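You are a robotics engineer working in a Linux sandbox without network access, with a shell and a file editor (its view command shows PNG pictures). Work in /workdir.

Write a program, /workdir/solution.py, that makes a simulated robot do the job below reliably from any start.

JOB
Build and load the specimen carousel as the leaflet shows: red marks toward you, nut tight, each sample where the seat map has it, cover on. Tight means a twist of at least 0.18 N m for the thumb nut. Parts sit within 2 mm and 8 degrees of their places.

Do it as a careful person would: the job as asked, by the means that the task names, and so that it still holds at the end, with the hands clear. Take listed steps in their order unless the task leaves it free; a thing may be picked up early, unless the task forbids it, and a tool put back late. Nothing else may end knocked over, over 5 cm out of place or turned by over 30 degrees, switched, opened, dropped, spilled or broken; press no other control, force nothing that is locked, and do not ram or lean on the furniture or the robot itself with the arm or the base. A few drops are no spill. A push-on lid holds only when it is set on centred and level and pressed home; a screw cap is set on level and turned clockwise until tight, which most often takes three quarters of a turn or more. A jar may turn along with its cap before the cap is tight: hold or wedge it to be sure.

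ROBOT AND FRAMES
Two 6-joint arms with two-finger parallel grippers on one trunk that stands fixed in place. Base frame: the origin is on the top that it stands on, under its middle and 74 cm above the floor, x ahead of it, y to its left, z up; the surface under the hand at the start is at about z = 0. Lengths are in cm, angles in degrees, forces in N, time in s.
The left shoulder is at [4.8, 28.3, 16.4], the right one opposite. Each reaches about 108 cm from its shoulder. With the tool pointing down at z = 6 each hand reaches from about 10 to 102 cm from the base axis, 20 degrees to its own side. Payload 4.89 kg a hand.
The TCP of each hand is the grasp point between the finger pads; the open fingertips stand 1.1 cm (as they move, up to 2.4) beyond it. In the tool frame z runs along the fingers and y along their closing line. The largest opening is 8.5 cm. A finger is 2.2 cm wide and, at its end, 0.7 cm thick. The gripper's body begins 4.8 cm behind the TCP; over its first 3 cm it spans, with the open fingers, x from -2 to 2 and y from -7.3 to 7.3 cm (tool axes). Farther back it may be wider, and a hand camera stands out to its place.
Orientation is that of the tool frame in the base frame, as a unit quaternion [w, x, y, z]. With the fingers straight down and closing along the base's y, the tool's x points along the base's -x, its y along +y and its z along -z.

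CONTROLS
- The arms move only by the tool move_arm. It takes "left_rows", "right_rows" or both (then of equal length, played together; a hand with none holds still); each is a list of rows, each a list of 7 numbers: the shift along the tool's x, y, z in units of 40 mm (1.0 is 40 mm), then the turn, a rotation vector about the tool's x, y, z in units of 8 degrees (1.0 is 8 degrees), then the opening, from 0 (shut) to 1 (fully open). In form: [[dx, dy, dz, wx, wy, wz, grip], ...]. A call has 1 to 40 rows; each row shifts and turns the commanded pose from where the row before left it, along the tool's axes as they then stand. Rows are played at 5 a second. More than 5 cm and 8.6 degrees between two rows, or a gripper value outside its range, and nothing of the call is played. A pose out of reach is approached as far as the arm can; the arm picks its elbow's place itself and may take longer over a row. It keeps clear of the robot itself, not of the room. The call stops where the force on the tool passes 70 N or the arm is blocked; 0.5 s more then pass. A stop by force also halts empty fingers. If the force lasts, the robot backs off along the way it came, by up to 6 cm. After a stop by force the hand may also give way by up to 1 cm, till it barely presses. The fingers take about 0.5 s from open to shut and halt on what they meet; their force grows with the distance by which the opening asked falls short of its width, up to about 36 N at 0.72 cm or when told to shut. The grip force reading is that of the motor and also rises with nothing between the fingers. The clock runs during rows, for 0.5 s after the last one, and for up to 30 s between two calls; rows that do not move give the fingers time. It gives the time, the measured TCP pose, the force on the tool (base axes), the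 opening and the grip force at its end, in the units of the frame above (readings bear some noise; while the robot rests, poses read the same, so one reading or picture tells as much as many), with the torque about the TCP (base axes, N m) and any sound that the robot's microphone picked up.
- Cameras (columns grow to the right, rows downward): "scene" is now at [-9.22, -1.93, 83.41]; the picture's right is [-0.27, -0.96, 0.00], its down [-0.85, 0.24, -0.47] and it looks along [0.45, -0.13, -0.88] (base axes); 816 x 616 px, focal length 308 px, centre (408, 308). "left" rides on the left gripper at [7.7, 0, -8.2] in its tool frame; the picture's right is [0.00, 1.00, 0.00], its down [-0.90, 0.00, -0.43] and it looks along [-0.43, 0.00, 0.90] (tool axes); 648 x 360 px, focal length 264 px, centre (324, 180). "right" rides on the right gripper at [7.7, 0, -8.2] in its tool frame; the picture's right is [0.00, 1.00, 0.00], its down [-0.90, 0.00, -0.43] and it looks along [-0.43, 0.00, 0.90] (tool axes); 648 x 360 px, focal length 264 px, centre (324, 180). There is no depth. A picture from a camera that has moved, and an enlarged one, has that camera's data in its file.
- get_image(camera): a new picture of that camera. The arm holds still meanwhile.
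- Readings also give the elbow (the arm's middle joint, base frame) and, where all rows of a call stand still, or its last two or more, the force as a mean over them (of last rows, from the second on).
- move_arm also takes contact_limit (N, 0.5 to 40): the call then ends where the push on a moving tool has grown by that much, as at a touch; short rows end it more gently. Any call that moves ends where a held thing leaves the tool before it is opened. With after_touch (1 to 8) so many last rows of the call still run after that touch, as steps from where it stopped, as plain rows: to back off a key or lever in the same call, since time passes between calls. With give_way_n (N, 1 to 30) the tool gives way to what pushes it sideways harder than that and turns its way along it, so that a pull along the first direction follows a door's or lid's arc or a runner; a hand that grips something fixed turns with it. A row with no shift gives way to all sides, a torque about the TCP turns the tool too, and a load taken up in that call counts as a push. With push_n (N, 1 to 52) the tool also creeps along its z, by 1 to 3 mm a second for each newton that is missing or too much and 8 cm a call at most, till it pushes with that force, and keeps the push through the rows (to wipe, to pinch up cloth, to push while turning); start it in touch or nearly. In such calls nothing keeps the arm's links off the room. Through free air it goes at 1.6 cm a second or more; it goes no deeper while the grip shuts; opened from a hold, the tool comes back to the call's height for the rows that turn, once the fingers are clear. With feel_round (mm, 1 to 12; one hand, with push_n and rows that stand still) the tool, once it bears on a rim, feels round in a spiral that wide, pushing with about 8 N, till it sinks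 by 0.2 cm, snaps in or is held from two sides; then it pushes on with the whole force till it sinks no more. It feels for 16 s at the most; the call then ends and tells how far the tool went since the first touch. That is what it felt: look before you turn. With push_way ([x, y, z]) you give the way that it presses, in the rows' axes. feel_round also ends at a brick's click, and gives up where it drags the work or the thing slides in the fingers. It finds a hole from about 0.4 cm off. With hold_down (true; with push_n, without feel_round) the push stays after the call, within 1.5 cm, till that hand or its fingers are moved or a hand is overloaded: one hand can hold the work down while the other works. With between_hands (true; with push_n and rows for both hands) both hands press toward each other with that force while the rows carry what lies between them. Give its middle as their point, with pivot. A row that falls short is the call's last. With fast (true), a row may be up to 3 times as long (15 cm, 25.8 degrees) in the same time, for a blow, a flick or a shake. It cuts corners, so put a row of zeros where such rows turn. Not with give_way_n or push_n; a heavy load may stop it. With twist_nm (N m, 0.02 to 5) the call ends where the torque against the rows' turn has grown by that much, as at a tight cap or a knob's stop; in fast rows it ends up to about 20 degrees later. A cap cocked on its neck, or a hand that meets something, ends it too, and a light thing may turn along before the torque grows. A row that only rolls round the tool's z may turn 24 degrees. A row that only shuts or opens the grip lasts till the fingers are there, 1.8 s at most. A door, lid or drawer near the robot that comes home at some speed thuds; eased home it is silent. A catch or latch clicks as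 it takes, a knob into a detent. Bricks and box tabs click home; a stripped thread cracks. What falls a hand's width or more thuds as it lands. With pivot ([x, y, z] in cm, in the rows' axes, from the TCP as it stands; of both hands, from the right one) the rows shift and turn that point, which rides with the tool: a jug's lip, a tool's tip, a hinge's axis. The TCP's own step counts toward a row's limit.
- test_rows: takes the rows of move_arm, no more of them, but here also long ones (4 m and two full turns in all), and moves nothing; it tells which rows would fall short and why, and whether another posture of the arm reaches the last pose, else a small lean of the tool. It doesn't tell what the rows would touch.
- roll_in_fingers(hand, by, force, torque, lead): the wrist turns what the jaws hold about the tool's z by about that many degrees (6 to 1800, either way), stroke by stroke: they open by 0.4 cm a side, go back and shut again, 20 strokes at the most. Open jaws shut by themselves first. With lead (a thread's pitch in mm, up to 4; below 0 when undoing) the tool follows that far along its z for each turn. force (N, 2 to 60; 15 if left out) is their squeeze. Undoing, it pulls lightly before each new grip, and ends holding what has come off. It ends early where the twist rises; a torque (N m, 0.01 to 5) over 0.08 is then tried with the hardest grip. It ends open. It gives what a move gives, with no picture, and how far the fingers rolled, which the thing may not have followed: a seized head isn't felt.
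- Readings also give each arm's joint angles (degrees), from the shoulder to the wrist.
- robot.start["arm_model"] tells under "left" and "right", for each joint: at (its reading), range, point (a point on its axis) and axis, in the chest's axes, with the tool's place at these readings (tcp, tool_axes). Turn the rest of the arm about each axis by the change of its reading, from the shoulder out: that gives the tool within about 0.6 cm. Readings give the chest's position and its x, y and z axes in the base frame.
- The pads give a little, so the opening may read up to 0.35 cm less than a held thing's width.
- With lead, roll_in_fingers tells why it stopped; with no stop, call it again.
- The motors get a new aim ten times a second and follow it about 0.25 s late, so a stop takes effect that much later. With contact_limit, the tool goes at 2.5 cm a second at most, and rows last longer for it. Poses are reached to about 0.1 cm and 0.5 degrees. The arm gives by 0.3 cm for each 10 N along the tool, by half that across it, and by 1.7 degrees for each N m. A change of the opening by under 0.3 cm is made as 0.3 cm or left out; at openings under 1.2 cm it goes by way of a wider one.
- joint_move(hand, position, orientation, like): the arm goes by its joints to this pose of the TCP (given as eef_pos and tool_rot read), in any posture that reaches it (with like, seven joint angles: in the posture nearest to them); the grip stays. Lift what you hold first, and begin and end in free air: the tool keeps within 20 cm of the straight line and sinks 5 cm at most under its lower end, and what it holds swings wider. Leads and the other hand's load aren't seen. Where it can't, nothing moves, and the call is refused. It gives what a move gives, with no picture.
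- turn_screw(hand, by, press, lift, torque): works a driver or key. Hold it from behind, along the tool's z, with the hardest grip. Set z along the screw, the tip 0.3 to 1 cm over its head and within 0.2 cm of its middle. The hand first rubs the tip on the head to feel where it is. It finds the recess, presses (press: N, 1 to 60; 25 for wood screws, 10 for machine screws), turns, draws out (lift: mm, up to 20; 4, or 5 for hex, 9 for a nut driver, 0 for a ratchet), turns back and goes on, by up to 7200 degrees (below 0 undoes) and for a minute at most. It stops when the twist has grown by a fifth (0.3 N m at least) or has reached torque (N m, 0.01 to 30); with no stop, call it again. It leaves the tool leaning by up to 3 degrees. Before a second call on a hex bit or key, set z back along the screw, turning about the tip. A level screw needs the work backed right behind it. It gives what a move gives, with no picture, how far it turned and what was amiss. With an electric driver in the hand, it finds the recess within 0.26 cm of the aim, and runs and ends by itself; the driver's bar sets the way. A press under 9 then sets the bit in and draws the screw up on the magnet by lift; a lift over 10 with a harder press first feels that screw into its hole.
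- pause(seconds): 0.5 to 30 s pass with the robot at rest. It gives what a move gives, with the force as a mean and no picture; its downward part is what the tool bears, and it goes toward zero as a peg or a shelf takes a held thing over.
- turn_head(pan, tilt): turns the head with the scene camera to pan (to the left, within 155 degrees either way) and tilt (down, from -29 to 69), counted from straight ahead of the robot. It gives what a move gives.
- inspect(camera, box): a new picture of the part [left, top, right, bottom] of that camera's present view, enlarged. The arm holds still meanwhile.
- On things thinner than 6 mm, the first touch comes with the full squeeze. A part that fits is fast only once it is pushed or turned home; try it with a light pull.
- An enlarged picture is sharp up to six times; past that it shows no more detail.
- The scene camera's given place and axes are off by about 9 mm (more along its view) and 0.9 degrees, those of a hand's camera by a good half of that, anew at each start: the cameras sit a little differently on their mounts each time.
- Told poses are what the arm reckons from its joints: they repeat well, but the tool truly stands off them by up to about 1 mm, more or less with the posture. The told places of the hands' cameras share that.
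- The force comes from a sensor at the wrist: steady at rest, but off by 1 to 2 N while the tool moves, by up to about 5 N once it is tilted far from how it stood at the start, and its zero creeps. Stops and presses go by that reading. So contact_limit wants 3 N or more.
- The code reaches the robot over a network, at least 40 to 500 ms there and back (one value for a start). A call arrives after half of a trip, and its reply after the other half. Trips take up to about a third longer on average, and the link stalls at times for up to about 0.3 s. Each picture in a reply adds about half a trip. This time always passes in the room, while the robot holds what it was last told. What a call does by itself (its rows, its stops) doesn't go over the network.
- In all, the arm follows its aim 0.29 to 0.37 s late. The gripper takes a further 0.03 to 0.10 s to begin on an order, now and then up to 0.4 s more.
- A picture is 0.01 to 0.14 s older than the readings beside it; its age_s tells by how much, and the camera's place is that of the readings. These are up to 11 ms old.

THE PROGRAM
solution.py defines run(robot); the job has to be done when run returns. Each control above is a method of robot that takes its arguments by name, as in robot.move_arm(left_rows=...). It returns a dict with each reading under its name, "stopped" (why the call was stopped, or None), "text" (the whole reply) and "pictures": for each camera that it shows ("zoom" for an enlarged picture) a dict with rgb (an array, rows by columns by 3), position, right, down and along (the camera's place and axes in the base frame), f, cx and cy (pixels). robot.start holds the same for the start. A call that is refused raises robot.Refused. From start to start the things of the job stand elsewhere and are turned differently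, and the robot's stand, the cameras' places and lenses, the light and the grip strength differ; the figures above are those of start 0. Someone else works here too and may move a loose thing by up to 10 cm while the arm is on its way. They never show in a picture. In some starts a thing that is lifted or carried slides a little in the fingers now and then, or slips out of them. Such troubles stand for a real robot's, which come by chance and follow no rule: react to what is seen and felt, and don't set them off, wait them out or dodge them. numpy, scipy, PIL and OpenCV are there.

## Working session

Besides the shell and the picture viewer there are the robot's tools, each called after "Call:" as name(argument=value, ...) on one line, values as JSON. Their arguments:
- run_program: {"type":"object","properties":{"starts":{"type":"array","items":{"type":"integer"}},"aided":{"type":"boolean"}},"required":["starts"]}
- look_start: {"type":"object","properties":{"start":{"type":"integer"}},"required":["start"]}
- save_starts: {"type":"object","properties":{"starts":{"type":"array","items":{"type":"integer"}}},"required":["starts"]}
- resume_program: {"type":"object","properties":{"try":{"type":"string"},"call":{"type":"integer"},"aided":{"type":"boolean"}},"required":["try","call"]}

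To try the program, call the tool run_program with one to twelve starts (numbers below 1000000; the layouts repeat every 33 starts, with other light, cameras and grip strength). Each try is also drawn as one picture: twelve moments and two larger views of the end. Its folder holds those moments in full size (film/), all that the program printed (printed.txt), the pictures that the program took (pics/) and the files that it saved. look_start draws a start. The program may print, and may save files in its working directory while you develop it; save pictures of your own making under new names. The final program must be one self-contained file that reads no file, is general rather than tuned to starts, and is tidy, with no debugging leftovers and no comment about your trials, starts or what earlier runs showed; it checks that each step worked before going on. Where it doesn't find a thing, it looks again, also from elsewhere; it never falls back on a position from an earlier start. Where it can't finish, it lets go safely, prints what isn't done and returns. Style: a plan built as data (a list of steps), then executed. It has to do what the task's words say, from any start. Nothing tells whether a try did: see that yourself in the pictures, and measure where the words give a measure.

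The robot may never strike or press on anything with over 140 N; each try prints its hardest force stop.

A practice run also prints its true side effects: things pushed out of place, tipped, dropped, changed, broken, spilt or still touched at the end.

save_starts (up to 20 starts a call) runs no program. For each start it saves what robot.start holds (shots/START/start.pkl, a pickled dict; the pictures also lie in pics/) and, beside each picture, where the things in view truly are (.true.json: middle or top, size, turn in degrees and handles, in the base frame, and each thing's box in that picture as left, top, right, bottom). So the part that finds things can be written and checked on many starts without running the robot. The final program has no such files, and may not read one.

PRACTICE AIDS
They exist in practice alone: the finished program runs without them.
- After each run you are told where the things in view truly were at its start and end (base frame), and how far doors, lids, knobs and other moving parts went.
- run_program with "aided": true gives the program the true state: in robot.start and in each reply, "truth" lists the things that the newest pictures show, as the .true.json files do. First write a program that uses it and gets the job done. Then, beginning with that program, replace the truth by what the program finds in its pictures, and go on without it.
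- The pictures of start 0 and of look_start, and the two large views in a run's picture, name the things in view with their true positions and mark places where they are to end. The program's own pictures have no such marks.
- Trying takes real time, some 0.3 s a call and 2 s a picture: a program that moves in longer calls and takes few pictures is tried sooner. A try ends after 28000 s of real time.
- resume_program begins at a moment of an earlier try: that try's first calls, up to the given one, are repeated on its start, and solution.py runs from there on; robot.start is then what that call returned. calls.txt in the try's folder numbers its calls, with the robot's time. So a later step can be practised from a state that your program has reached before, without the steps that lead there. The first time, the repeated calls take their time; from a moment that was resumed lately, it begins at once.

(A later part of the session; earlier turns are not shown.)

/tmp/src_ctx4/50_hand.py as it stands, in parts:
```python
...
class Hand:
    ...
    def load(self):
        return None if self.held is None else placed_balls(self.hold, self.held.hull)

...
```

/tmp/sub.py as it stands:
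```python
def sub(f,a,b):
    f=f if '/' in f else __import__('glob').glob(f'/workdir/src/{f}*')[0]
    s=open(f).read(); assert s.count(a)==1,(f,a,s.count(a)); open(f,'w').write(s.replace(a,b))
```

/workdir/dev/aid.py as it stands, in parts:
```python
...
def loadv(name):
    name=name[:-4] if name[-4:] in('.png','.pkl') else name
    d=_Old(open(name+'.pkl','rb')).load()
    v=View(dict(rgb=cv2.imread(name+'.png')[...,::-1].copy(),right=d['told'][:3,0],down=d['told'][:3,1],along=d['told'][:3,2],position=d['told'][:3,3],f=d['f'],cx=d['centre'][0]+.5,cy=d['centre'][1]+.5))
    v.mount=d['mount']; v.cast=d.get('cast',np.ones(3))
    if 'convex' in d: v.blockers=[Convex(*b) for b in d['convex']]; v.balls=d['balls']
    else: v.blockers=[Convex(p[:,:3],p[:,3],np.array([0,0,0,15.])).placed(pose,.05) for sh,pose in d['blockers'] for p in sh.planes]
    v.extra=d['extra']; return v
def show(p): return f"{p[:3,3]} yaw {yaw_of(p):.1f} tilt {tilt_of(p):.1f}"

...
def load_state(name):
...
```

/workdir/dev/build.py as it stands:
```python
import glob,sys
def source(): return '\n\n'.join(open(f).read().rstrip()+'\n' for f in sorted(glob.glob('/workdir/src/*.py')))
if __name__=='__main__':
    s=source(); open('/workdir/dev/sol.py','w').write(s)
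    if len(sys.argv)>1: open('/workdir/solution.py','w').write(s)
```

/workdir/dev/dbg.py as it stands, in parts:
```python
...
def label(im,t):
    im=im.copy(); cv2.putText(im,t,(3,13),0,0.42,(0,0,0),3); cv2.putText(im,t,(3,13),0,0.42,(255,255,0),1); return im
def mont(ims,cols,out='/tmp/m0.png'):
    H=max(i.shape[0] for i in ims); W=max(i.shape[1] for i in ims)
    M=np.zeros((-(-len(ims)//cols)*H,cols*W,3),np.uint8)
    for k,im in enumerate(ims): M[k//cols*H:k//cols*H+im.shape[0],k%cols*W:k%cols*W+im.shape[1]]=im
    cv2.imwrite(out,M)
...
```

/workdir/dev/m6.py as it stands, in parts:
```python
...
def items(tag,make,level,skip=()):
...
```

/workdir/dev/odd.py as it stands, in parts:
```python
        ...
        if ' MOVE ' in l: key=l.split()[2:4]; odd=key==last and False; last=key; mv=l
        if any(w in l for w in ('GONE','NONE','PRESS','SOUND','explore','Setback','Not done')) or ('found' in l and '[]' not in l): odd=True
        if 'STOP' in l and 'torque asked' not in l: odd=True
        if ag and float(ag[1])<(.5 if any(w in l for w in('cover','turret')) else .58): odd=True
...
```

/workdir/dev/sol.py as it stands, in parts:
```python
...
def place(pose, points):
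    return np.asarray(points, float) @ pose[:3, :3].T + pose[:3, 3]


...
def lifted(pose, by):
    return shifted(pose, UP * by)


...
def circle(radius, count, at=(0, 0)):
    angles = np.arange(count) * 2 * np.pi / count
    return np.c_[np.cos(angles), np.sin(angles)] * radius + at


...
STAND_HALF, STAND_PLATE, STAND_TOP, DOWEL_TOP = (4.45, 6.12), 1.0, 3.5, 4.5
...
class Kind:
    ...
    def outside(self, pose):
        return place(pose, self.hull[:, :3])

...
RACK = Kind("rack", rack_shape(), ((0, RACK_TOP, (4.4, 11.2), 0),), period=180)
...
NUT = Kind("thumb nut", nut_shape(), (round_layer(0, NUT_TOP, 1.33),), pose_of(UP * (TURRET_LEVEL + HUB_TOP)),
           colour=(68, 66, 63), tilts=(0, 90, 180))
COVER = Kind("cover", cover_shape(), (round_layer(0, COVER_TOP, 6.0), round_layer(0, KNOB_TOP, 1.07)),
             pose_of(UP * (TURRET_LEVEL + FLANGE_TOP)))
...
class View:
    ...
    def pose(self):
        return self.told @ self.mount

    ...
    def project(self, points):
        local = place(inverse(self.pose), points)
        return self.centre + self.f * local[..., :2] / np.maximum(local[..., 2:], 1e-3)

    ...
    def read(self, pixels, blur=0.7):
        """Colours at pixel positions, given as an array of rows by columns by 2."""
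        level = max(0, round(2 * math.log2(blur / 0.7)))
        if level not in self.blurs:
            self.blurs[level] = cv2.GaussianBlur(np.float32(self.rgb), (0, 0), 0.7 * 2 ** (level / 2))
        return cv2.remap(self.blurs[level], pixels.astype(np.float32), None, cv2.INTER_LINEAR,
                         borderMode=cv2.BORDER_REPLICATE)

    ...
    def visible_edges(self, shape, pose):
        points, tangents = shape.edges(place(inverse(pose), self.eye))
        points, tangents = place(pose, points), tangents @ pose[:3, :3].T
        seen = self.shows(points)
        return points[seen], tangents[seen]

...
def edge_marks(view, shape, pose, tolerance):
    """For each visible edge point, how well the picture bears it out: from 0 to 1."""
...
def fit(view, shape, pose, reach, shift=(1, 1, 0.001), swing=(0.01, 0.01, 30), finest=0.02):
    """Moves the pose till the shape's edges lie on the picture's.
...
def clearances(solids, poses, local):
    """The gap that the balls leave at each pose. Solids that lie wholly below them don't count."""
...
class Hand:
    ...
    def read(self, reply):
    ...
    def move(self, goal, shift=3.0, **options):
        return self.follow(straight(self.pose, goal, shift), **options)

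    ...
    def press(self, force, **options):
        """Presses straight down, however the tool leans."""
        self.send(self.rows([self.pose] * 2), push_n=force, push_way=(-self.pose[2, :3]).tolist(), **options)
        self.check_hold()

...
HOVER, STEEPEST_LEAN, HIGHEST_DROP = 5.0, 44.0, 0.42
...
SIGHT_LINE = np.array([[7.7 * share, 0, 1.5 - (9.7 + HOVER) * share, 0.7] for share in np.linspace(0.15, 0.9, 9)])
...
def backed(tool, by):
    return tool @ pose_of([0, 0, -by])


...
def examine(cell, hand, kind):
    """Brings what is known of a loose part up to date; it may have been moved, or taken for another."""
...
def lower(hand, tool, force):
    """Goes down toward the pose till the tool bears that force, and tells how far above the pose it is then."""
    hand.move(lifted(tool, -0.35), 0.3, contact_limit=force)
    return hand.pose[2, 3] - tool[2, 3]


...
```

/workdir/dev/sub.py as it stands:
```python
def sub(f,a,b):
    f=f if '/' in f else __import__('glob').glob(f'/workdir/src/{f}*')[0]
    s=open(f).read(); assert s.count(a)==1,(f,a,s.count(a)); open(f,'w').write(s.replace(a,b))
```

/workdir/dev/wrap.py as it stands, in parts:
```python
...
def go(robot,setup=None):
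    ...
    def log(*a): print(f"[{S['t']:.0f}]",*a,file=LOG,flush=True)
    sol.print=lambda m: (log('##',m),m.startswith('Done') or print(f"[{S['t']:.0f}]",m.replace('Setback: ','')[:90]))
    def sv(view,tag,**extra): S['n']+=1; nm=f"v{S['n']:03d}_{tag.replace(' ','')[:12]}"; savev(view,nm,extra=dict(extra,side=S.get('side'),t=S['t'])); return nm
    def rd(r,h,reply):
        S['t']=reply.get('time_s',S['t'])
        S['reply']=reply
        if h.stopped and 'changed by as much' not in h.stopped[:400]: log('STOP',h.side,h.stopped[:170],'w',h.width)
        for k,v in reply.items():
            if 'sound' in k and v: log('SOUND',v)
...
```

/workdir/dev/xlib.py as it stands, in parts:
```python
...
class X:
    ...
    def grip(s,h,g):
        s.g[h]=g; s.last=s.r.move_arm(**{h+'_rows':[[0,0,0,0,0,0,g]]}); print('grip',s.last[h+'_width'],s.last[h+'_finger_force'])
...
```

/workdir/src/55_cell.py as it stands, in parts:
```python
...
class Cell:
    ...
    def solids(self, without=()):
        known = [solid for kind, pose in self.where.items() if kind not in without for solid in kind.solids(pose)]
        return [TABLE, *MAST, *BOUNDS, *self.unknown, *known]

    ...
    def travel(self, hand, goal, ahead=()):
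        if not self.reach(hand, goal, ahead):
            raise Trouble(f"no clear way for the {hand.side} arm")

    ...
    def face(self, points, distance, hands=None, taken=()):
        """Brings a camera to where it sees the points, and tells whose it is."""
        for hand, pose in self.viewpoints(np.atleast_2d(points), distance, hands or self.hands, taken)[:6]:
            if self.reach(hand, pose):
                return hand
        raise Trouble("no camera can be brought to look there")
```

```bash
cd /workdir/dev; python3 - <<'E'
from sub import sub
sub('20','((0, 1.2, STAND_HALF, 0),','((0, STAND_PLATE, STAND_HALF, 0),')
sub('85','''    cell.travel(hand, backed(planned @ grip.tool, HOVER), [planned @ grip.tool, move.place.pose @ grip.tool])
    examine(cell, hand, kind)
''','''    ahead = [planned @ grip.tool, move.place.pose @ grip.tool]
    hidden = clearances(cell.solids([kind]), ahead[:1], SIGHT_LINE)[0] < -0.3
    if hidden:
        cell.face(kind.outside(planned), 17 + kind.radius, [hand])
    else:
        cell.travel(hand, backed(ahead[0], HOVER), ahead)
    examine(cell, hand, kind)
''')
sub('85','''    tool = seen @ grip.tool
    hand.move(backed(tool, HOVER - 1))
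''','''    tool = seen @ grip.tool
    if hidden:
        cell.travel(hand, backed(tool, HOVER), ahead)
    hand.move(backed(tool, HOVER - 1))
''')
sub('80','costs += np.clip(0.2 - clearances(solids, tools, SIGHT_LINE), 0, 1.5)','costs += np.clip(2 * (0.2 - clearances(solids, tools, SIGHT_LINE)), 0, 1.5)')
sub('85','''        height = lower(hand, lifted(tool, drop), 10) + drop
        pressed = kind is not NUT and spot.onto is not RACK
        if height > max(fit.engaged, drop + 0.1) and pressed:
            hand.press(15, feel_round=4)
            height = hand.pose[2, 3] - tool[2, 3]
        if height <= max(fit.engaged, drop + 0.1):
            if height > drop + 0.15 and pressed:
                hand.press(18)
            return seen.pose, unloaded
''','''        height = lower(hand, lifted(tool, drop), 10) + drop
        for options in ({}, {"feel_round": 3}) if kind is not NUT and spot.onto is not RACK else ():
            if height > max(fit.engaged * bool(options), drop + 0.15):
                hand.press(15, **options)
                height = hand.pose[2, 3] - tool[2, 3]
        if height <= max(fit.engaged, drop + 0.15):
            return seen.pose, unloaded
''')
E
cd ..; grep -n "def viewpoints" -A20 src/55_cell.py | grep -n furnished; python3 dev/build.py
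```

```text
11:97-                view = self.furnished(hand, hand.view_from(pose))
```

```bash
cd /workdir/dev; python3 - <<'E'
s=open('wrap.py').read()
s=s.replace("    def rd(r,h,reply):","""    f_ins=robot.inspect
    def ins(**k):
        r=f_ins(**k); S['truth']=T=r.get('truth')
        for t in (T.get('things') if isinstance(T,dict) else T) or ():
            if t['name']=='thumb nut' and t['centre'][2]>8 and t['yaw']!=S.get('ny'): S['ny']=t['yaw']; log('TRUE nut',t['yaw'],t['centre'],[u['yaw'] for u in (T.get('things') if isinstance(T,dict) else T) if 'turret' in u['name']])
        return r
    robot.inspect=ins
    def rd(r,h,reply):""")
s=s.replace("side=S.get('side'),t=S['t'])","side=S.get('side'),t=S['t'],truth=S.get('truth'))")
open('wrap.py','w').write(s)
E
python3 -c "
import json;print(json.load(open('/workdir/shots/0/pics/000_scene.true.json'))['things'][0])"
```

```text
{'name': 'stage shuttle', 'centre': [30.9, -24.0, 2.8], 'size': [5.4, 4.6, 5.5], 'yaw': 84.0, 'tilt': 0, 'foot_top_z': [0.0, 5.5], 'box': [429, 291, 451, 309]}
```

Call:
run_program(starts=[76,47,49,53,55,56], aided=true)

```text
start 76: the program ran to its end; ended at 845 s after 374 calls; force stops 0; side effects: none; picture: runs/033_start76/film.png
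truly, at the start (base frame, cm): stage shuttle middle [14.6, -18.2, 2.8], turned 64.0 degrees; height sleeve middle [35.6, -1.5, 0.6], turned 6.0 degrees; stub turret middle [29.0, -32.8, 1.0], turned -10.0 degrees; beam current cup middle [22.4, -14.7, 1.0], turned -57.0 degrees; garnet sample middle [9.1, 0.3, 1.0], turned 63.0 degrees; alumina sample middle [42.9, -14.0, 1.0], turned 10.0 degrees; malachite sample middle [23.7, 32.4, 1.0], turned -38.0 degrees; sulphur sample middle [32.7, -11.4, 1.0], turned 82.0 degrees; graphite sample middle [19.9, -0.5, 0.8], turned -168.0 degrees; azurite sample middle [28.4, -14.4, 1.0], turned -29.0 degrees; carnelian sample middle [14.1, 23.4, 1.0], turned 98.0 degrees; fluorite sample middle [8.8, 4.7, 1.0], turned 102.0 degrees; dust cover middle [39.9, 15.9, 2.7], turned 162.0 degrees; thumb nut middle [30.8, -21.2, 0.6], turned 59.0 degrees; leaflet middle [56.4, -17.9, 13.3], turned -89.0 degrees; seat map middle [57.4, 21.5, 12.8], turned -90.0 degrees
truly, at the end (base frame, cm): stage shuttle middle [25.5, -4.5, 6.3], turned -89.0 degrees; stub turret middle [25.5, -4.5, 7.1], turned -90.0 degrees; beam current cup middle [21.2, -4.5, 7.2], turned -71.0 degrees; garnet sample middle [22.0, -7.1, 7.2], turned 31.0 degrees; alumina sample middle [24.2, -8.6, 7.2], turned 10.0 degrees; malachite sample middle [26.9, -8.6, 7.2], turned -92.0 degrees; sulphur sample middle [29.0, -7.0, 7.2], turned -16.0 degrees; graphite sample middle [29.8, -4.5, 7.2], turned -112.0 degrees; rhodonite sample middle [29.0, -2.0, 7.2], turned 93.0 degrees; azurite sample middle [26.8, -0.4, 7.2], turned -161.0 degrees; carnelian sample middle [24.2, -0.4, 7.2], turned 89.0 degrees; fluorite sample middle [22.0, -2.0, 7.2], turned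 152.0 degrees; dust cover middle [25.5, -4.6, 9.0], turned 162.0 degrees; thumb nut middle [25.5, -4.5, 8.7], turned 63.0 degrees; stub storage block middle [26.5, 17.0, 0.8], turned -90.0 degrees; leaflet middle [56.4, -17.9, 13.3], turned -89.0 degrees
END cpu 155 t 845

start 47: the program ran to its end; ended at 826 s after 420 calls; force stops 0; side effects: none; picture: runs/033_start47/film.png
truly, at the start (base frame, cm): stage shuttle middle [34.1, -5.3, 2.8], turned 72.0 degrees; height sleeve middle [7.8, -6.7, 0.6], turned 143.0 degrees; beam current cup middle [31.7, 5.5, 1.0], turned -101.0 degrees; garnet sample middle [30.5, -14.2, 1.0], turned -150.0 degrees; alumina sample middle [6.8, 11.7, 1.0], turned 2.0 degrees; malachite sample middle [5.3, 6.3, 1.0], turned -96.0 degrees; rhodonite sample middle [13.2, 16.4, 1.0], turned -26.0 degrees; azurite sample middle [28.5, 0.3, 1.0], turned -87.0 degrees; carnelian sample middle [21.6, -5.1, 2.0], turned -47.0 degrees; dust cover middle [36.5, 15.9, 2.7], turned 91.0 degrees; thumb nut middle [19.4, -29.9, 0.6], turned 31.0 degrees; seat map middle [53.2, 20.1, 12.8], turned -89.0 degrees; leaflet middle [48.7, -23.2, 13.3], turned -90.0 degrees; leaflet middle [73.6, -9.5, 13.3], turned 90.0 degrees; stub storage block middle [21.5, 12.0, 0.8], turned -90.0 degrees
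truly, at the end (base frame, cm): height sleeve middle [20.5, -9.5, 5.5], turned 175.0 degrees; stub turret middle [20.5, -9.5, 7.1], turned -90.0 degrees; beam current cup middle [16.3, -9.6, 7.2], turned -161.0 degrees; garnet sample middle [17.1, -12.0, 7.2], turned -153.0 degrees; alumina sample middle [19.2, -13.6, 7.2], turned 3.0 degrees; malachite sample middle [21.9, -13.6, 7.2], turned 1.0 degrees; sulphur sample middle [24.0, -12.0, 7.2], turned -161.0 degrees; graphite sample middle [24.8, -9.5, 7.2], turned 10.0 degrees; rhodonite sample middle [24.0, -7.0, 7.2], turned -90.0 degrees; azurite sample middle [21.8, -5.4, 7.2], turned -161.0 degrees; carnelian sample middle [19.2, -5.5, 7.2], turned -1.0 degrees; fluorite sample middle [17.1, -7.0, 7.2], turned 150.0 degrees; dust cover middle [20.6, -9.5, 9.0], turned 90.0 degrees; thumb nut middle [20.5, -9.5, 8.7], turned 37.0 degrees; stub storage block middle [21.5, 11.8, 0.8], turned -90.0 degrees; leaflet middle [48.7, -23.2, 13.3], turned -90.0 degrees
[258] the turret sits badly in the fingers
END cpu 151 t 826

start 49: the program ran to its end; ended at 853 s after 407 calls; force stops 0; side effects: none; picture: runs/033_start49/film.png
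truly, at the start (base frame, cm): stage shuttle middle [13.3, -11.7, 2.8], turned -167.0 degrees; height sleeve middle [24.6, -14.4, 0.6], turned -105.0 degrees; stub turret middle [12.8, -25.9, 1.0], turned -119.0 degrees; beam current cup middle [2.1, 9.4, 1.0], turned 3.0 degrees; garnet sample middle [9.2, -4.6, 1.0], turned -2.0 degrees; alumina sample middle [27.6, -9.9, 1.0], turned -42.0 degrees; malachite sample middle [6.6, 8.0, 1.0], turned -164.0 degrees; sulphur sample middle [7.1, 13.0, 1.0], turned 140.0 degrees; graphite sample middle [30.7, -1.2, 1.0], turned -69.0 degrees; azurite sample middle [38.6, 4.3, 1.0], turned -128.0 degrees; carnelian sample middle [30.8, 9.1, 1.0], turned 160.0 degrees; fluorite sample middle [31.8, 13.7, 1.0], turned -23.0 degrees; dust cover middle [34.7, 35.7, 2.7], turned 5.0 degrees; thumb nut middle [31.4, -7.3, 0.6], turned 29.0 degrees; leaflet middle [52.2, -12.6, 13.3], turned -89.0 degrees; seat map middle [52.6, 25.0, 12.8], turned -83.0 degrees
truly, at the end (base frame, cm): stub turret middle [20.5, 0.5, 7.1], turned -91.0 degrees; beam current cup middle [16.2, 0.6, 7.2], turned 30.0 degrees; garnet sample middle [16.9, -1.9, 7.2], turned -92.0 degrees; alumina sample middle [19.0, -3.5, 7.2], turned 38.0 degrees; malachite sample middle [21.7, -3.6, 7.2], turned 179.0 degrees; sulphur sample middle [23.9, -2.1, 7.2], turned 124.0 degrees; graphite sample middle [24.7, 0.4, 7.2], turned 6.0 degrees; rhodonite sample middle [24.0, 2.9, 7.2], turned -1.0 degrees; azurite sample middle [21.9, 4.6, 7.2], turned 124.0 degrees; carnelian sample middle [19.2, 4.6, 7.2], turned 89.0 degrees; fluorite sample middle [17.0, 3.1, 7.2], turned 30.0 degrees; dust cover middle [20.4, 0.5, 9.0], turned 3.0 degrees; thumb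 nut middle [20.5, 0.5, 8.7], turned 16.0 degrees; stub storage block middle [21.5, 22.0, 0.8], turned -90.0 degrees; leaflet middle [52.2, -12.6, 13.3], turned -89.0 degrees; seat map middle [52.6, 25.0, 12.8], turned -83.0 degrees
END cpu 170 t 853

start 53: the program ran to its end; ended at 922 s after 474 calls; force stops 0; side effects: none; picture: runs/033_start53/film.png
truly, at the start (base frame, cm): stage shuttle middle [17.4, -23.6, 2.8], turned -116.0 degrees; height sleeve middle [6.5, 8.3, 0.6], turned -135.0 degrees; stub turret middle [24.5, -36.9, 1.0], turned 179.0 degrees; beam current cup middle [10.9, -0.8, 1.0], turned -149.0 degrees; garnet sample middle [4.6, 8.2, 0.8], turned 94.0 degrees; alumina sample middle [32.3, -19.5, 0.8], turned -60.0 degrees; sulphur sample middle [31.7, -2.1, 1.0], turned -158.0 degrees; graphite sample middle [8.5, 14.4, 1.0], turned 101.0 degrees; rhodonite sample middle [30.9, -10.5, 1.0], turned -42.0 degrees; azurite sample middle [37.0, -8.4, 1.0], turned -178.0 degrees; carnelian sample middle [13.9, 4.6, 1.0], turned 1.0 degrees; fluorite sample middle [29.7, 24.5, 1.0], turned -30.0 degrees; dust cover middle [35.7, 14.0, 2.7], turned -89.0 degrees; thumb nut middle [36.9, -16.1, 0.6], turned -89.0 degrees; leaflet middle [51.8, -18.5, 13.3], turned -88.0 degrees; leaflet middle [73.6, -4.5, 13.3], turned 90.0 degrees
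truly, at the end (base frame, cm): stage shuttle middle [20.5, -4.5, 6.3], turned -90.0 degrees; height sleeve middle [20.5, -4.5, 5.5], turned -120.0 degrees; stub turret middle [24.5, -36.9, 1.0], turned 179.0 degrees; beam current cup middle [19.2, 7.9, 1.9], turned -145.0 degrees; garnet sample middle [4.6, 8.3, 0.9], turned 93.0 degrees; alumina sample middle [32.3, -19.5, 0.8], turned -60.0 degrees; sulphur sample middle [31.7, -2.1, 1.0], turned -158.0 degrees; graphite sample middle [8.5, 14.4, 1.0], turned 101.0 degrees; rhodonite sample middle [30.9, -10.5, 1.0], turned -42.0 degrees; azurite sample middle [37.0, -8.4, 1.0], turned -178.0 degrees; carnelian sample middle [13.9, 4.6, 1.0], turned 1.0 degrees; dust cover middle [35.7, 14.0, 2.7], turned -89.0 degrees; thumb nut middle [36.9, -16.1, 0.6], turned -89.0 degrees; leaflet middle [51.8, -18.5, 13.3], turned -88.0 degrees; leaflet middle [73.6, -4.5, 13.3], turned 90.0 degrees; seat map middle [51.8, 19.6, 12.8], turned -91.0 degrees
truly, parts that move: stubs top drawer slides from 0 (shut) to 400 (open) mm: 0 at the start, 0 to 0 on the way, 0 at the end
[209] no camera can be brought to look there
[291] no camera can be brought to look there
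[463] no camera can be brought to look there
[689] no camera can be brought to look there
[759] no camera can be brought to look there
[771] no camera can be brought to look there
[801] no camera can be brought to look there
[824] no camera can be brought to look there
[850] no camera can be brought to look there
[886] no camera can be brought to look there
[920] no camera can be brought to look there
[922] Not done: put the turret on the post; screw the thumb nut tight; put the beam current cup 
END cpu 342 t 922

start 55: the program ran to its end; ended at 1363 s after 597 calls; force stops 0; side effects: none; picture: runs/033_start55/film.png
truly, at the start (base frame, cm): stage shuttle middle [11.3, -4.4, 2.8], turned 22.0 degrees; height sleeve middle [36.2, -23.6, 0.6], turned -77.0 degrees; stub turret middle [38.8, -5.1, 1.0], turned 96.0 degrees; beam current cup middle [12.6, 5.0, 1.0], turned 10.0 degrees; garnet sample middle [15.2, -19.4, 1.0], turned -143.0 degrees; alumina sample middle [13.0, 19.5, 1.0], turned -166.0 degrees; malachite sample middle [39.7, 25.5, 1.0], turned -67.0 degrees; graphite sample middle [29.7, -16.9, 1.0], turned -94.0 degrees; rhodonite sample middle [26.1, 35.9, 1.0], turned 69.0 degrees; azurite sample middle [11.0, 15.1, 1.0], turned -97.0 degrees; carnelian sample middle [27.6, 3.0, 0.9], turned -171.0 degrees; fluorite sample middle [21.2, -10.0, 2.0], turned 167.0 degrees; dust cover middle [40.0, 12.5, 2.7], turned -90.0 degrees; leaflet middle [57.4, -14.5, 13.3], turned -90.0 degrees; leaflet middle [78.6, -4.5, 13.3], turned 90.0 degrees; seat map middle [57.1, 21.3, 12.8], turned -85.0 degrees
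truly, at the end (base frame, cm): height sleeve middle [25.5, -4.5, 5.5], turned -1.0 degrees; stub turret middle [25.5, -4.5, 7.1], turned -90.0 degrees; beam current cup middle [21.2, -4.5, 7.2], turned -34.0 degrees; garnet sample middle [22.1, -7.0, 7.2], turned -90.0 degrees; alumina sample middle [24.2, -8.5, 7.2], turned -107.0 degrees; malachite sample middle [26.8, -8.5, 7.2], turned -92.0 degrees; sulphur sample middle [29.0, -7.0, 7.2], turned 54.0 degrees; graphite sample middle [29.8, -4.5, 7.2], turned -63.0 degrees; rhodonite sample middle [29.0, -1.9, 7.2], turned 90.0 degrees; azurite sample middle [26.8, -0.4, 7.2], turned -91.0 degrees; carnelian sample middle [24.2, -0.4, 7.2], turned 2.0 degrees; fluorite sample middle [22.0, -2.0, 7.2], turned 151.0 degrees; dust cover middle [25.5, -4.5, 9.0], turned -90.0 degrees; thumb nut middle [25.5, -4.5, 8.7], turned 94.0 degrees; stub storage block middle [27.1, 16.2, 0.8], turned -89.0 degrees; leaflet middle [57.4, -14.5, 13.3], turned -90.0 degrees
[291] the sleeve slipped out of the fingers
[911] the azurite slipped out of the fingers
[1002] the carnelian slipped out of the fingers
[1032] the carnelian slipped out of the fingers
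[1113] the fingers shut to 1.2 cm on the carnelian
[1231] the carnelian isn't in its seat
[1238] no way to grip the carnelian
END cpu 239 t 1363

start 56: the program ran to its end; ended at 756 s after 408 calls; force stops 0; side effects: none; picture: runs/033_start56/film.png
truly, at the start (base frame, cm): stage shuttle middle [23.2, -18.5, 2.8], turned 164.0 degrees; stub turret middle [21.2, -38.6, 1.0], turned -180.0 degrees; beam current cup middle [31.1, -17.3, 1.0], turned 160.0 degrees; alumina sample middle [39.5, -13.7, 1.0], turned -134.0 degrees; malachite sample middle [12.4, -3.2, 1.0], turned -145.0 degrees; sulphur sample middle [33.8, 16.8, 0.8], turned 120.0 degrees; graphite sample middle [37.3, -6.8, 1.0], turned -43.0 degrees; rhodonite sample middle [12.2, -9.9, 1.0], turned 33.0 degrees; azurite sample middle [21.1, -2.0, 2.0], turned 40.0 degrees; carnelian sample middle [21.9, 2.7, 0.8], turned 27.0 degrees; fluorite sample middle [11.4, 10.2, 1.0], turned 96.0 degrees; dust cover middle [41.1, 17.3, 2.7], turned 99.0 degrees; thumb nut middle [33.1, -22.2, 0.6], turned 178.0 degrees; seat map middle [58.7, 21.6, 12.8], turned -90.0 degrees; leaflet middle [78.6, -4.5, 13.3], turned 90.0 degrees; leaflet middle [55.2, -22.3, 13.3], turned -84.0 degrees
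truly, at the end (base frame, cm): stage shuttle middle [25.5, -4.5, 6.3], turned -90.0 degrees; stub turret middle [25.6, -4.5, 7.1], turned -91.0 degrees; beam current cup middle [21.3, -4.4, 7.2], turned 158.0 degrees; garnet sample middle [22.1, -7.0, 7.2], turned 30.0 degrees; alumina sample middle [24.2, -8.6, 7.2], turned -75.0 degrees; malachite sample middle [26.8, -8.6, 7.2], turned 177.0 degrees; sulphur sample middle [29.0, -7.1, 7.2], turned -19.0 degrees; graphite sample middle [29.9, -4.6, 7.2], turned 15.0 degrees; rhodonite sample middle [29.1, -2.0, 7.2], turned 89.0 degrees; azurite sample middle [27.0, -0.4, 7.2], turned 55.0 degrees; carnelian sample middle [24.3, -0.4, 7.2], turned 88.0 degrees; fluorite sample middle [22.1, -1.9, 7.2], turned 150.0 degrees; dust cover middle [25.6, -4.6, 9.0], turned 68.0 degrees; thumb nut middle [25.5, -4.5, 8.7], turned 160.0 degrees; stub storage block middle [26.5, 17.0, 0.8], turned -90.0 degrees; leaflet middle [55.2, -22.3, 13.3], turned -84.0 degrees
END cpu 145 t 756
```

```bash
cd /workdir; for s in 76 47 49 55 56; do grep TRUE runs/033_start$s/log.txt | cut -c1-70 | tr '\n' ';'; echo; done; sed -n '3,40p' runs/033_start53/log.txt | cut -c1-170
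```

```text
[298] TRUE nut 74.0 [25.4, -4.5, 10.9] [-91.0];[463] TRUE nut 63.0 [25.5, -4.5, 8.7] [-90.0];[710] TRUE nut 62.0 [25.5, -4.5, 8.7] [-90.0];[744] TRUE nut 63.0 [25.5, -4.5, 8.7] [-90.0];
[314] TRUE nut 47.0 [20.5, -9.5, 10.9] [-90.0];[485] TRUE nut 36.0 [20.5, -9.5, 8.7] [-91.0];[512] TRUE nut 37.0 [20.5, -9.5, 8.7] [-91.0];
[349] TRUE nut 28.0 [20.4, 0.6, 10.8] [-90.0];[520] TRUE nut 17.0 [20.5, 0.5, 8.7] [-91.0];[694] TRUE nut 16.0 [20.5, 0.5, 8.7] [-91.0];
[447] TRUE nut 101.0 [25.4, -4.5, 10.7] [-91.0];[619] TRUE nut 95.0 [25.5, -4.5, 8.7] [-89.0];[744] TRUE nut 94.0 [25.5, -4.5, 8.7] [-89.0];[820] TRUE nut 95.0 [25.5, -4.5, 8.7] [-89.0];[855] TRUE nut 94.0 [25.5, -4.5, 8.7] [-89.0];
[270] TRUE nut 178.0 [25.6, -4.5, 10.8] [-90.0];[437] TRUE nut 161.0 [25.5, -4.5, 8.7] [-90.0];[548] TRUE nut 162.0 [25.5, -4.5, 8.7] [-90.0];[626] TRUE nut 161.0 [25.5, -4.5, 8.7] [-90.0];[653] TRUE nut 160.0 [25.5, -4.5, 8.7] [-91.0];
[209] ## Setback: no camera can be brought to look there
[209] explore ['sleeve', 'turret', 'thumb nut'] [20.4 -4.5  0. ]
[291] ## Setback: no camera can be brought to look there
[291] explore ['sleeve', 'turret', 'thumb nut'] [20.4 -4.5  0. ]
[463] ## Setback: no camera can be brought to look there
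[463] explore ['sleeve', 'thumb nut', 'beam current cup'] [20.4 -4.5  0. ]
[530] found [('garnet', [4.5, 8.2, 0.9], 42), ('alumina', [32.2, -19.4, 0.9], 40)]
[530] ## Done: find the parts
[530] MOVE beam current cup right [10.9 -0.6  1. ] tilt 0 pitch -12 cost 1.2 -> rack
[544] examine v112_ebeamcurrent d [ 0.04 -0.19 -0.  ] r [-0. -0. -0.] ag 0.92 tilt 0 beam:0.1 alum:2.3
[555] hold v113_hbeamcurrent tool-frame d [0.34 0.05 0.46] r [10.4  7.3 -0. ] ag 0.88 w 1.48
[555] measure v114_mrack d [ 0.26 -0.03 -0.02] r [-0.  -0.  -0.7] ag 0.91
[561] lower 0.07 xy [ 0.05 -0.01] F [ 0.3 -0.5  1.2]
[564] measure v115_mbeamcurrent d [0.04 0.03 0.08] r [ 1.1  0.5 -0. ] ag 0.88
[564] ## Done: clear the stand
[564] MOVE shuttle left [ 17.4 -23.5   2.8] tilt 0 pitch 0 cost 0.0 -> stand
[597] examine v116_eshuttle d [-0.05  0.04 -0.  ] r [ 0.   0.  -0.2] ag 0.88 tilt 0 
[607] hold v117_hshuttle tool-frame d [0.01 0.04 0.03] r [-0.  -0.1  0. ] ag 0.93 w 5.4
[607] measure v118_mstand d [-0.01  0.03 -0.01] r [-0.  0.  0.] ag 0.81
[613] lower 0.05 xy [ 0.04 -0.03] F [-0.1 -0.6 -1.4]
[616] measure v119_mshuttle d [-0.01 -0.01  0.07] r [-0.1  0.3 -0.1] ag 0.92
[616] ## Done: put the shuttle on the dowels
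[616] MOVE sleeve left [6.4 8.2 0.6] tilt 0 pitch -33 cost 2.4 -> [  5. -14.   0.]
[619] examine v120_esleeve d [0.05 0.09 0.  ] r [ 0.  0. -0.] ag 0.82 tilt 0 slee:0.4 sulp:7.2
[635] lower 0.01 xy [ 0.   -0.02] F [-0.6 -0.5  2.5]
[637] MOVE sleeve left [  5.4 -14.    0.6] tilt 0 pitch -12 cost 0.9 -> shuttle
[640] examine v121_esleeve d [-0.    0.05 -0.01] r [ 0.2  0.1 -0. ] ag 0.84 tilt 0 slee:0.5 sulp:6.2
[652] hold v122_hsleeve tool-frame d [-0.01  0.04 -0.01] r [0.  0.1 0. ] ag 0.94 w 2.17
[652] measure v123_mshuttle d [0.   0.02 0.07] r [ 0.   0.  -0.1] ag 0.92
[659] lower -0.05 xy [ 0.09 -0.02] F [-1.1  1.2  7.7]
[662] measure v124_msleeve d [ 0.07 -0.02 -0.02] r [0.1 0.2 0. ] ag 0.88
[662] ## Done: put the sleeve on the post
[662] MOVE cover left [ 24.4 -36.8   2.7] tilt 0 pitch 0 cost 0.0 -> [ 23. -22.   0.]
[671] examine v125_ecover GONE 
[671] explore ['cover'] [ 24.4 -36.8   2.7]
[689] ## Setback: no camera can be brought to look there
[689] explore ['cover'] [ 24.4 -36.8   2.7]
[759] ## Setback: no camera can be brought to look there
```

```bash
cd /workdir; sed -i "s/if any(w in l for w in ('GONE','NONE','PRESS','SOUND','explore','Setback','Not done')) or/if any(w in l for w in ('GONE','NONE','feel_round','SOUND','Setback','Not done')) or/; s/'torque asked' not in l:/'torque asked' not in l and 'sank' not in l:/" dev/odd.py; python3 dev/odd.py 033_start76 033_start47 033_start49 033_start56; sed -n '/Done: put the azurite/,$p' runs/033_start55/log.txt | grep -v "_m[bgarsf]\|mmala" | cut -c1-170
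```

```text
== 033_start76
[115] found [('graphite', [19.9, -0.5, 0.9], 41)]
== 033_start47
[258] hold v033_hturret d [ 0.47 -0.04 -0.08] r [ 6.1 20.2 0.1] ag 0.64 w 2.38
[258] ## Setback: the turret sits badly in the fingers
[536] lower 0.34 xy [ 0. -0.01] F [0.8 0. 0.1]
[565] lower 0.42 xy [-0.02 -0.02] F [ 0.7 -0.2 -0.4]
[595] lower 0.37 xy [-0.08 0.06] F [ 0.3 -0.1 -0.1]
== 033_start49
[196] found [('alumina', [27.6, -9.9, 1.1], 107)]
[603] lower 0.44 xy [-0.02 0.03] F [-0.2 0.3 -0.7]
[829] examine v095_ecover d [-0.03 0.05 0. ] r [0. 0. 0.] ag 0.48 tilt 0 
== 033_start56
[94] found [('sulphur', [33.8, 16.5, 0.9], 41), ('carnelian', [22.0, 2.5, 0.9], 41)]
[457] lower 0.43 xy [-0.04 0. ] F [-0.8 0.6 -1. ]
[492] lower 0.57 xy [0.03 0.08] F [0.2 0. 0.8]
[495] PRESS 15 {'feel_round': 3} [-0.12 -0.12 -0.6 ] [ 0.1 -0.1 2.9]
[721] lower 0.40 xy [-0.03 0.03] F [ 0. -0.5 -0.1]
[956] ## Done: put the azurite in seat 8
[956] MOVE carnelian right [ 38.5 -38.    1.1] tilt 110 pitch 77 cost 0.3 -> [ 39. -37.   0.]
[967] examine v086_ecarnelian GONE garn:1.8 carn:2.3
[967] explore ['carnelian'] [ 38.5 -38.    1.1]
[974] found [('carnelian', [38.5, -38.0, 1.1], 112)]
[974] MOVE carnelian right [ 38.5 -38.    1.1] tilt 112 pitch 79 cost 0.3 -> [ 39. -37.   0.]
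[986] examine v090_ecarnelian d [-0.01 -0.04 -0.11] r [ -2.1   6.6 -16.2] ag 0.49 tilt 108 carn:2.2 garn:2.5
[1002] STOP right stopped in row 16 (right hand): the held thing left the tool; the commanded pose is now the measured one w 0.0
[1002] ## Setback: the carnelian slipped out of the fingers
[1003] explore ['carnelian'] [ 38.  -36.6   8.1]
[1007] found [('carnelian', [33.2, -39.7, 1.1], 110)]
[1007] MOVE carnelian right [ 33.2 -39.7   1.1] tilt 110 pitch 86 cost 0.4 -> [ 35. -37.   0.]
[1016] examine v093_ecarnelian d [-0.06 -0.13  0.06] r [-0.3 -3.8 -3.8] ag 0.76 tilt 112 carn:1.0 garn:2.9
[1032] STOP right stopped in row 18 (right hand): the held thing left the tool; the commanded pose is now the measured one w 0.0
[1032] ## Setback: the carnelian slipped out of the fingers
[1034] explore ['carnelian'] [ 34.5 -36.4   4.5]
[1060] found [('carnelian', [35.8, -33.0, 1.1], 111)]
[1060] MOVE carnelian right [ 35.8 -33.    1.1] tilt 111 pitch 70 cost 0.3 -> [ 37. -33.   0.]
[1072] examine v101_ecarnelian d [-0.14  0.01 -0.14] r [-3.7 -3.4 -2.1] ag 0.67 tilt 106 carn:0.8 garn:2.7
[1094] lower 0.11 xy [ 0.01 -0.03] F [ 0.9 -0.8  2. ]
[1098] MOVE carnelian right [ 36.6 -32.    1. ] tilt 43 pitch 0 cost 0.8 -> turret
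[1104] examine v102_ecarnelian d [ 0.05 -0.11 -0.11] r [ 4.  -4.7  4.8] ag 0.82 tilt 43 carn:0.8 rhod:3.3
[1113] ## Setback: the fingers shut to 1.2 cm on the carnelian
[1117] MOVE carnelian right [ 36.7 -32.1   0.9] tilt 43 pitch 0 cost 0.8 -> turret
[1121] examine v103_ecarnelian d [ 0.19 -0.12 -0.02] r [ 5.3 -1.  16.4] ag 0.77 tilt 40 carn:0.8 rhod:3.3
[1121] MOVE carnelian right [ 37.  -32.2   0.9] tilt 40 pitch 0 cost 0.8 -> turret
[1128] examine v104_ecarnelian d [ 0.01 -0.06  0.01] r [-0.1  0.  -0.2] ag 0.75 tilt 40 carn:0.9 rhod:3.3
[1151] hold v105_hcarnelian tool-frame d [0.28 0.03 0.43] r [-0.6  2.5 -1.9] ag 0.54 w 1.17
[1151] measure v106_mturret d [-0. -0. -0.] r [ 0.  -0.   0.5] ag 0.72
[1158] lower 1.16 xy [0.04 0.08] F [-0.3 -1.2  0.9]
[1159] PRESS 15 {} [ 0.03  0.13 -0.1 ] [-3.1  0.3 15.9]
[1168] STOP right stopped in row 2 (right hand): it sank and bears again, or is held from two sides; the commanded pose is now the measured one w 1.17
[1168] PRESS 15 {'feel_round': 3} [-0.37 -0.13 -0.81] [-1.  -2.9  3.5]
[1173] measure v107_mcarnelian d [-0.1   0.01 -0.02] r [ -0.9   0.4 -11.1] ag 0.46
[1179] measure v108_mturret d [0.03 0.06 0.03] r [0.  0.  1.9] ag 0.70
[1179] measure v109_mcarnelian d [-0.01  0.04  0.  ] r [-0.6  0.4 -3. ] ag 0.49
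[1179] ## Done: put the carnelian in seat 9
[1179] MOVE fluorite right [29.5  7.   1.9] tilt 0 pitch 0 cost 0.5 -> turret
[1185] examine v110_efluorite d [0.08 0.2  0.04] r [ 0.  -0.   0.6] ag 0.86 tilt 0 fluo:0.4 alum:5.1
[1200] hold v111_hfluorite tool-frame d [ 0.06 -0.02  0.02] r [-1.   2.9 -0.5] ag 0.85 w 1.87
[1200] measure v112_mturret d [-0.03  0.   -0.02] r [0.  0.  1.8] ag 0.69
[1208] lower -0.05 xy [-0.02  0.  ] F [-1.4 -2.5  8.8]
[1213] ## Done: put the fluorite in seat 10
[1216] measure v114_mturret d [0.02 0.   0.08] r [ 0. -0.  1.] ag 0.71
[1216] measure v123_mcarnelian NONE
[1231] measure v125_mturret d [-0.02  0.03  0.03] r [-0.  -0.   1.8] ag 0.71
[1231] measure v126_mcarnelian d [ 0.05 -0.   -0.07] r [ 0.9 -0.3 -7.7] ag 0.45
[1231] ## Setback: the carnelian isn't in its seat
[1238] examine v127_ecarnelian d [-0.2   0.02  0.11] r [ -1.    0.1 -20.3] ag 0.77 tilt 0 carn:0.3 rhod:3.1
[1238] ## Setback: no way to grip the carnelian
[1238] MOVE carnelian right [24.2 -0.4  7.1] tilt 0 pitch 0 cost 0.5 -> rack
[1245] examine v128_ecarnelian d [0.01 0.   0.  ] r [-0.   0.   0.5] ag 0.78 tilt 0 carn:0.5 rhod:2.7
[1260] hold v129_hcarnelian tool-frame d [ 0.08 -0.03 -0.03] r [1.5 1.3 0.4] ag 0.93 w 1.87
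[1267] lower 0.61 xy [0.07 0.03] F [-0.7 -1.   1.2]
[1270] hold v131_hcarnelian tool-frame d [ 0.03  0.   -0.01] r [0.8 1.  0.1] ag 0.93 w 1.87
[1277] lower 0.02 xy [-0.03  0.05] F [-1.8 -2.7  8. ]
[1282] measure v133_mcarnelian d [-0.06  0.04  0.14] r [ 1.6  1.1 -0.1] ag 0.94
[1282] MOVE carnelian right [29.5  7.   1.9] tilt 0 pitch 0 cost 0.5 -> turret
[1288] examine v134_ecarnelian d [0.14 0.29 0.04] r [-0.  -0.  -0.5] ag 0.87 tilt 0 carn:0.4 rhod:3.1
[1304] hold v135_hcarnelian tool-frame d [ 0.03 -0.06  0.06] r [-1.6  1.6  0.2] ag 0.88 w 1.87
[1304] measure v136_mturret d [-0.03  0.04 -0.01] r [ 0.  -0.   1.9] ag 0.74
[1311] lower 0.00 xy [0.01 0.  ] F [-1.4 -4.4  9.5]
[1316] measure v137_mcarnelian d [-0.02 -0.01  0.03] r [-0.2  1.2  0.6] ag 0.82
[1320] measure v138_mturret d [-0.04  0.06  0.07] r [ 0.  -0.   0.1] ag 0.72
[1320] measure v147_mcarnelian d [-0.15 -0.05  0.01] r [0.2 0.  3.3] ag 0.78
[1320] ## Done: check the seats
[1320] MOVE cover right [40.1 12.4  2.7] tilt 0 pitch 0 cost 0.0 -> turret
[1334] examine v149_ecover d [-0.05  0.17  0.  ] r [ 0. -0.  0.] ag 0.50 tilt 0 
[1346] hold v150_hcover tool-frame d [ 0.02 -0.04 -0.03] r [ 0.2 -0.2 -0. ] ag 0.67 w 2.15
[1346] measure v151_mturret d [-0.05  0.02  0.04] r [ 0.  -0.   1.5] ag 0.62
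[1356] lower -0.02 xy [ 0.01 -0.02] F [-0.2 -0.4  1.5]
[1360] measure v152_mcover d [ 0.04 -0.01  0.02] r [ 0.3 -0.2  0. ] ag 0.77
[1360] ## Done: put the cover on
[1363] ## Done: take the hands clear
```

```bash
cd /workdir/dev; export OMP_NUM_THREADS=1 OPENBLAS_NUM_THREADS=1; head -2 ../runs/033_start53/log.txt; ls ../runs/033_start53 | grep "st_\|_w.png" | tr '\n' ' '; python3 - <<'E'
from dbg import *
for t in (209,291,463):
    C=load_state(f'/workdir/runs/033_start53/st_{t}.pkl'); print(t,[(getattr(k,'name','b'),p[:3,3].round(1).tolist()) for k,p in C.where.items()],[show(h.pose) for h in C.hands])
F=sorted(glob.glob('/workdir/runs/033_start53/v*_w.png'))[:12]
mont([label(cv2.resize(cv2.imread(f),None,fx=.66,fy=.66,interpolation=cv2.INTER_AREA),f[-10:]) for f in F],3)
E
```

```text
[46] ## Done: find the stand
[46] explore ['rack', 'shuttle', 'sleeve'] [20.4 -4.5  0. ]
st_209.pkl st_291.pkl st_463.pkl st_689.pkl st_759.pkl st_771.pkl st_801.pkl st_824.pkl st_850.pkl st_886.pkl st_920.pkl v001_w.png v010_w.png v014_w.png v020_w.png v023_w.png v026_w.png v028_w.png v031_w.png v036_w.png v046_w.png v048_w.png v051_w.png v057_w.png v060_w.png v072_w.png v073_w.png v078_w.png v079_w.png v080_w.png v082_w.png v086_w.png v087_w.png v088_w.png v090_w.png v097_w.png v102_w.png v103_w.png v104_w.png v108_w.png v126_w.png v127_w.png v128_w.png v129_w.png v130_w.png v131_w.png v132_w.png v133_w.png v134_w.png v135_w.png v136_w.png v137_w.png v138_w.png v139_w.png v140_w.png v141_w.png v142_w.png v143_w.png v144_w.png v145_w.png v146_w.png v147_w.png v148_w.png v149_w.png v150_w.png v151_w.png v152_w.png v153_w.png v154_w.png v155_w.png v156_w.png v157_w.png v158_w.png v159_w.png v160_w.png v161_w.png v162_w.png v163_w.png v164_w.png v165_w.png v166_w.png v167_w.png 209 [('stand',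 [20.4, -4.5, 0.0]), ('b', [52.0, -18.4, 0.0]), ('b', [51.8, 19.6, 0.0]), ('rack', [21.2, 17.0, 0.1]), ('shuttle', [17.4, -23.5, 0.1]), ('cover', [24.4, -36.8, 0.0])] ['[40.19 33.61 25.38] yaw 150.0 tilt 179.9', '[-13.78  63.48  68.49] yaw 70.0 tilt 180.0']
291 [('stand', [20.4, -4.5, 0.0]), ('b', [52.0, -18.4, 0.0]), ('b', [51.8, 19.6, 0.0]), ('rack', [21.2, 17.0, 0.1]), ('shuttle', [17.4, -23.5, 0.1]), ('cover', [24.4, -36.8, 0.0])] ['[13.94  4.04 23.09] yaw 0.0 tilt 162.1', '[-13.78  63.48  68.49] yaw 70.0 tilt 180.0']
463 [('stand', [20.4, -4.5, 0.0]), ('b', [52.0, -18.4, 0.0]), ('b', [51.8, 19.6, 0.0]), ('rack', [21.2, 17.0, 0.1]), ('shuttle', [17.4, -23.5, 0.1]), ('cover', [24.4, -36.8, 0.0]), ('turret', [24.4, -36.9, 0.1])] ['[-3.36 33.83 22.72] yaw -149.8 tilt 161.8', '[-21.59  65.9   38.81] yaw -19.7 tilt 179.9']
```

View /tmp/m0.png

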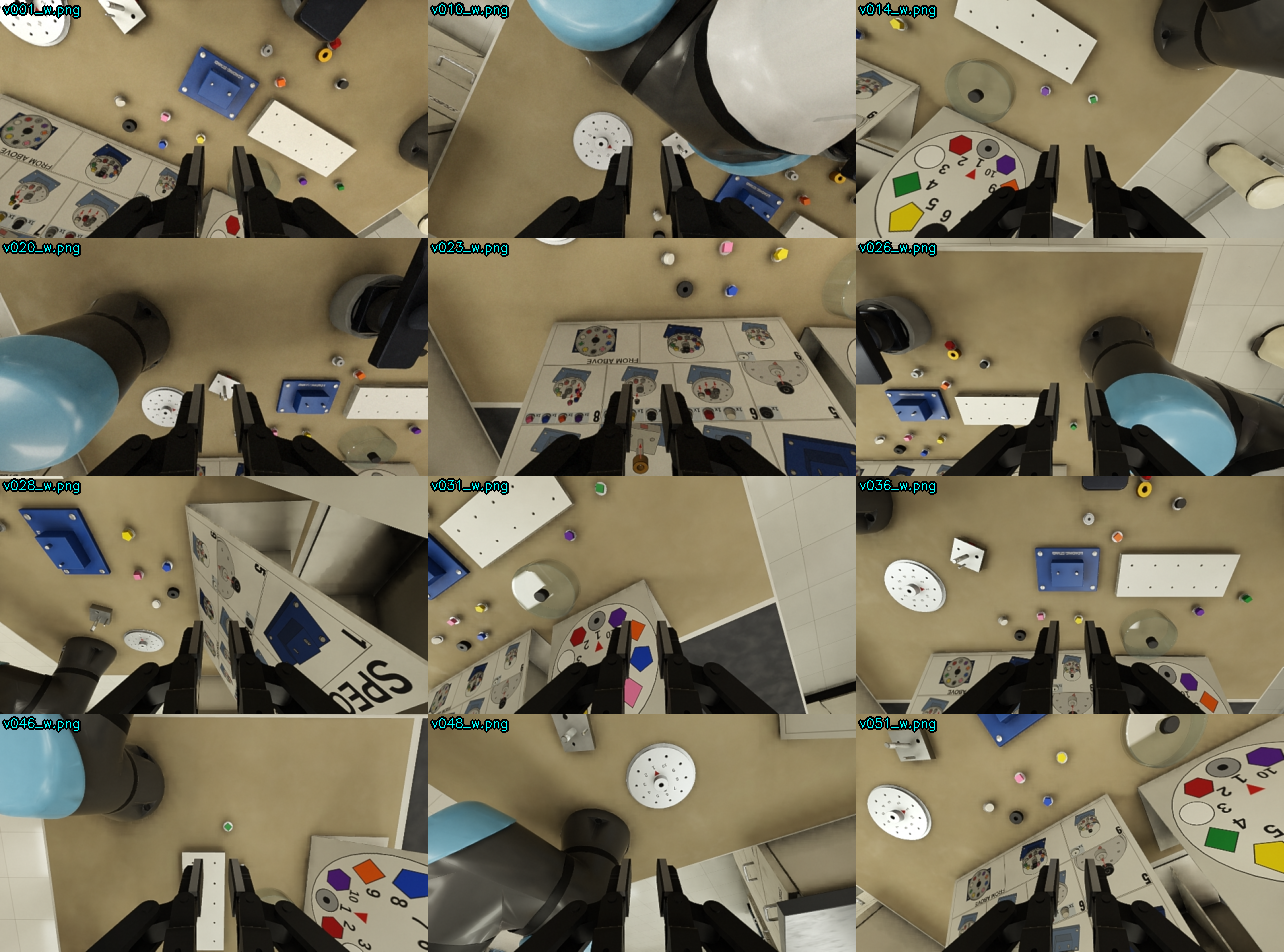

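```bash
cd /workdir/dev; export OMP_NUM_THREADS=1 OPENBLAS_NUM_THREADS=1; grep -h "ecover" ../runs/03[23]*/log.txt | grep -o "ag 0..." | tr '\n' ' '; python3 - <<'E'
from dbg import *
ims=[]
for f in ['033_start49/v095_ecover','033_start55/v149_ecover']:
    v=loadv('/workdir/runs/'+f); e=v.extra; p=e['pose']
    im=cv2.resize(v.rgb.astype(np.uint8)[...,::-1],None,fx=2,fy=2,interpolation=cv2.INTER_CUBIC)
    P,T=v.visible_edges(COVER.shape,p); M=edge_marks(v,COVER.shape,p,.03)
    for u,m in zip((v.project(P)+.5)*2-.5,M): cv2.circle(im,tuple(int(round(a*16)) for a in u),20,(0,int(255*m),int(255*(1-m))),-1,cv2.LINE_AA,4)
    ims.append(im[:,250:1050])
mont(ims,2)
E
```

```text
ag 0.63 ag 0.57 ag 0.53 ag 0.50 ag 0.56 ag 0.54 ag 0.48 ag 0.50 ag 0.59 ag 0.63 
```

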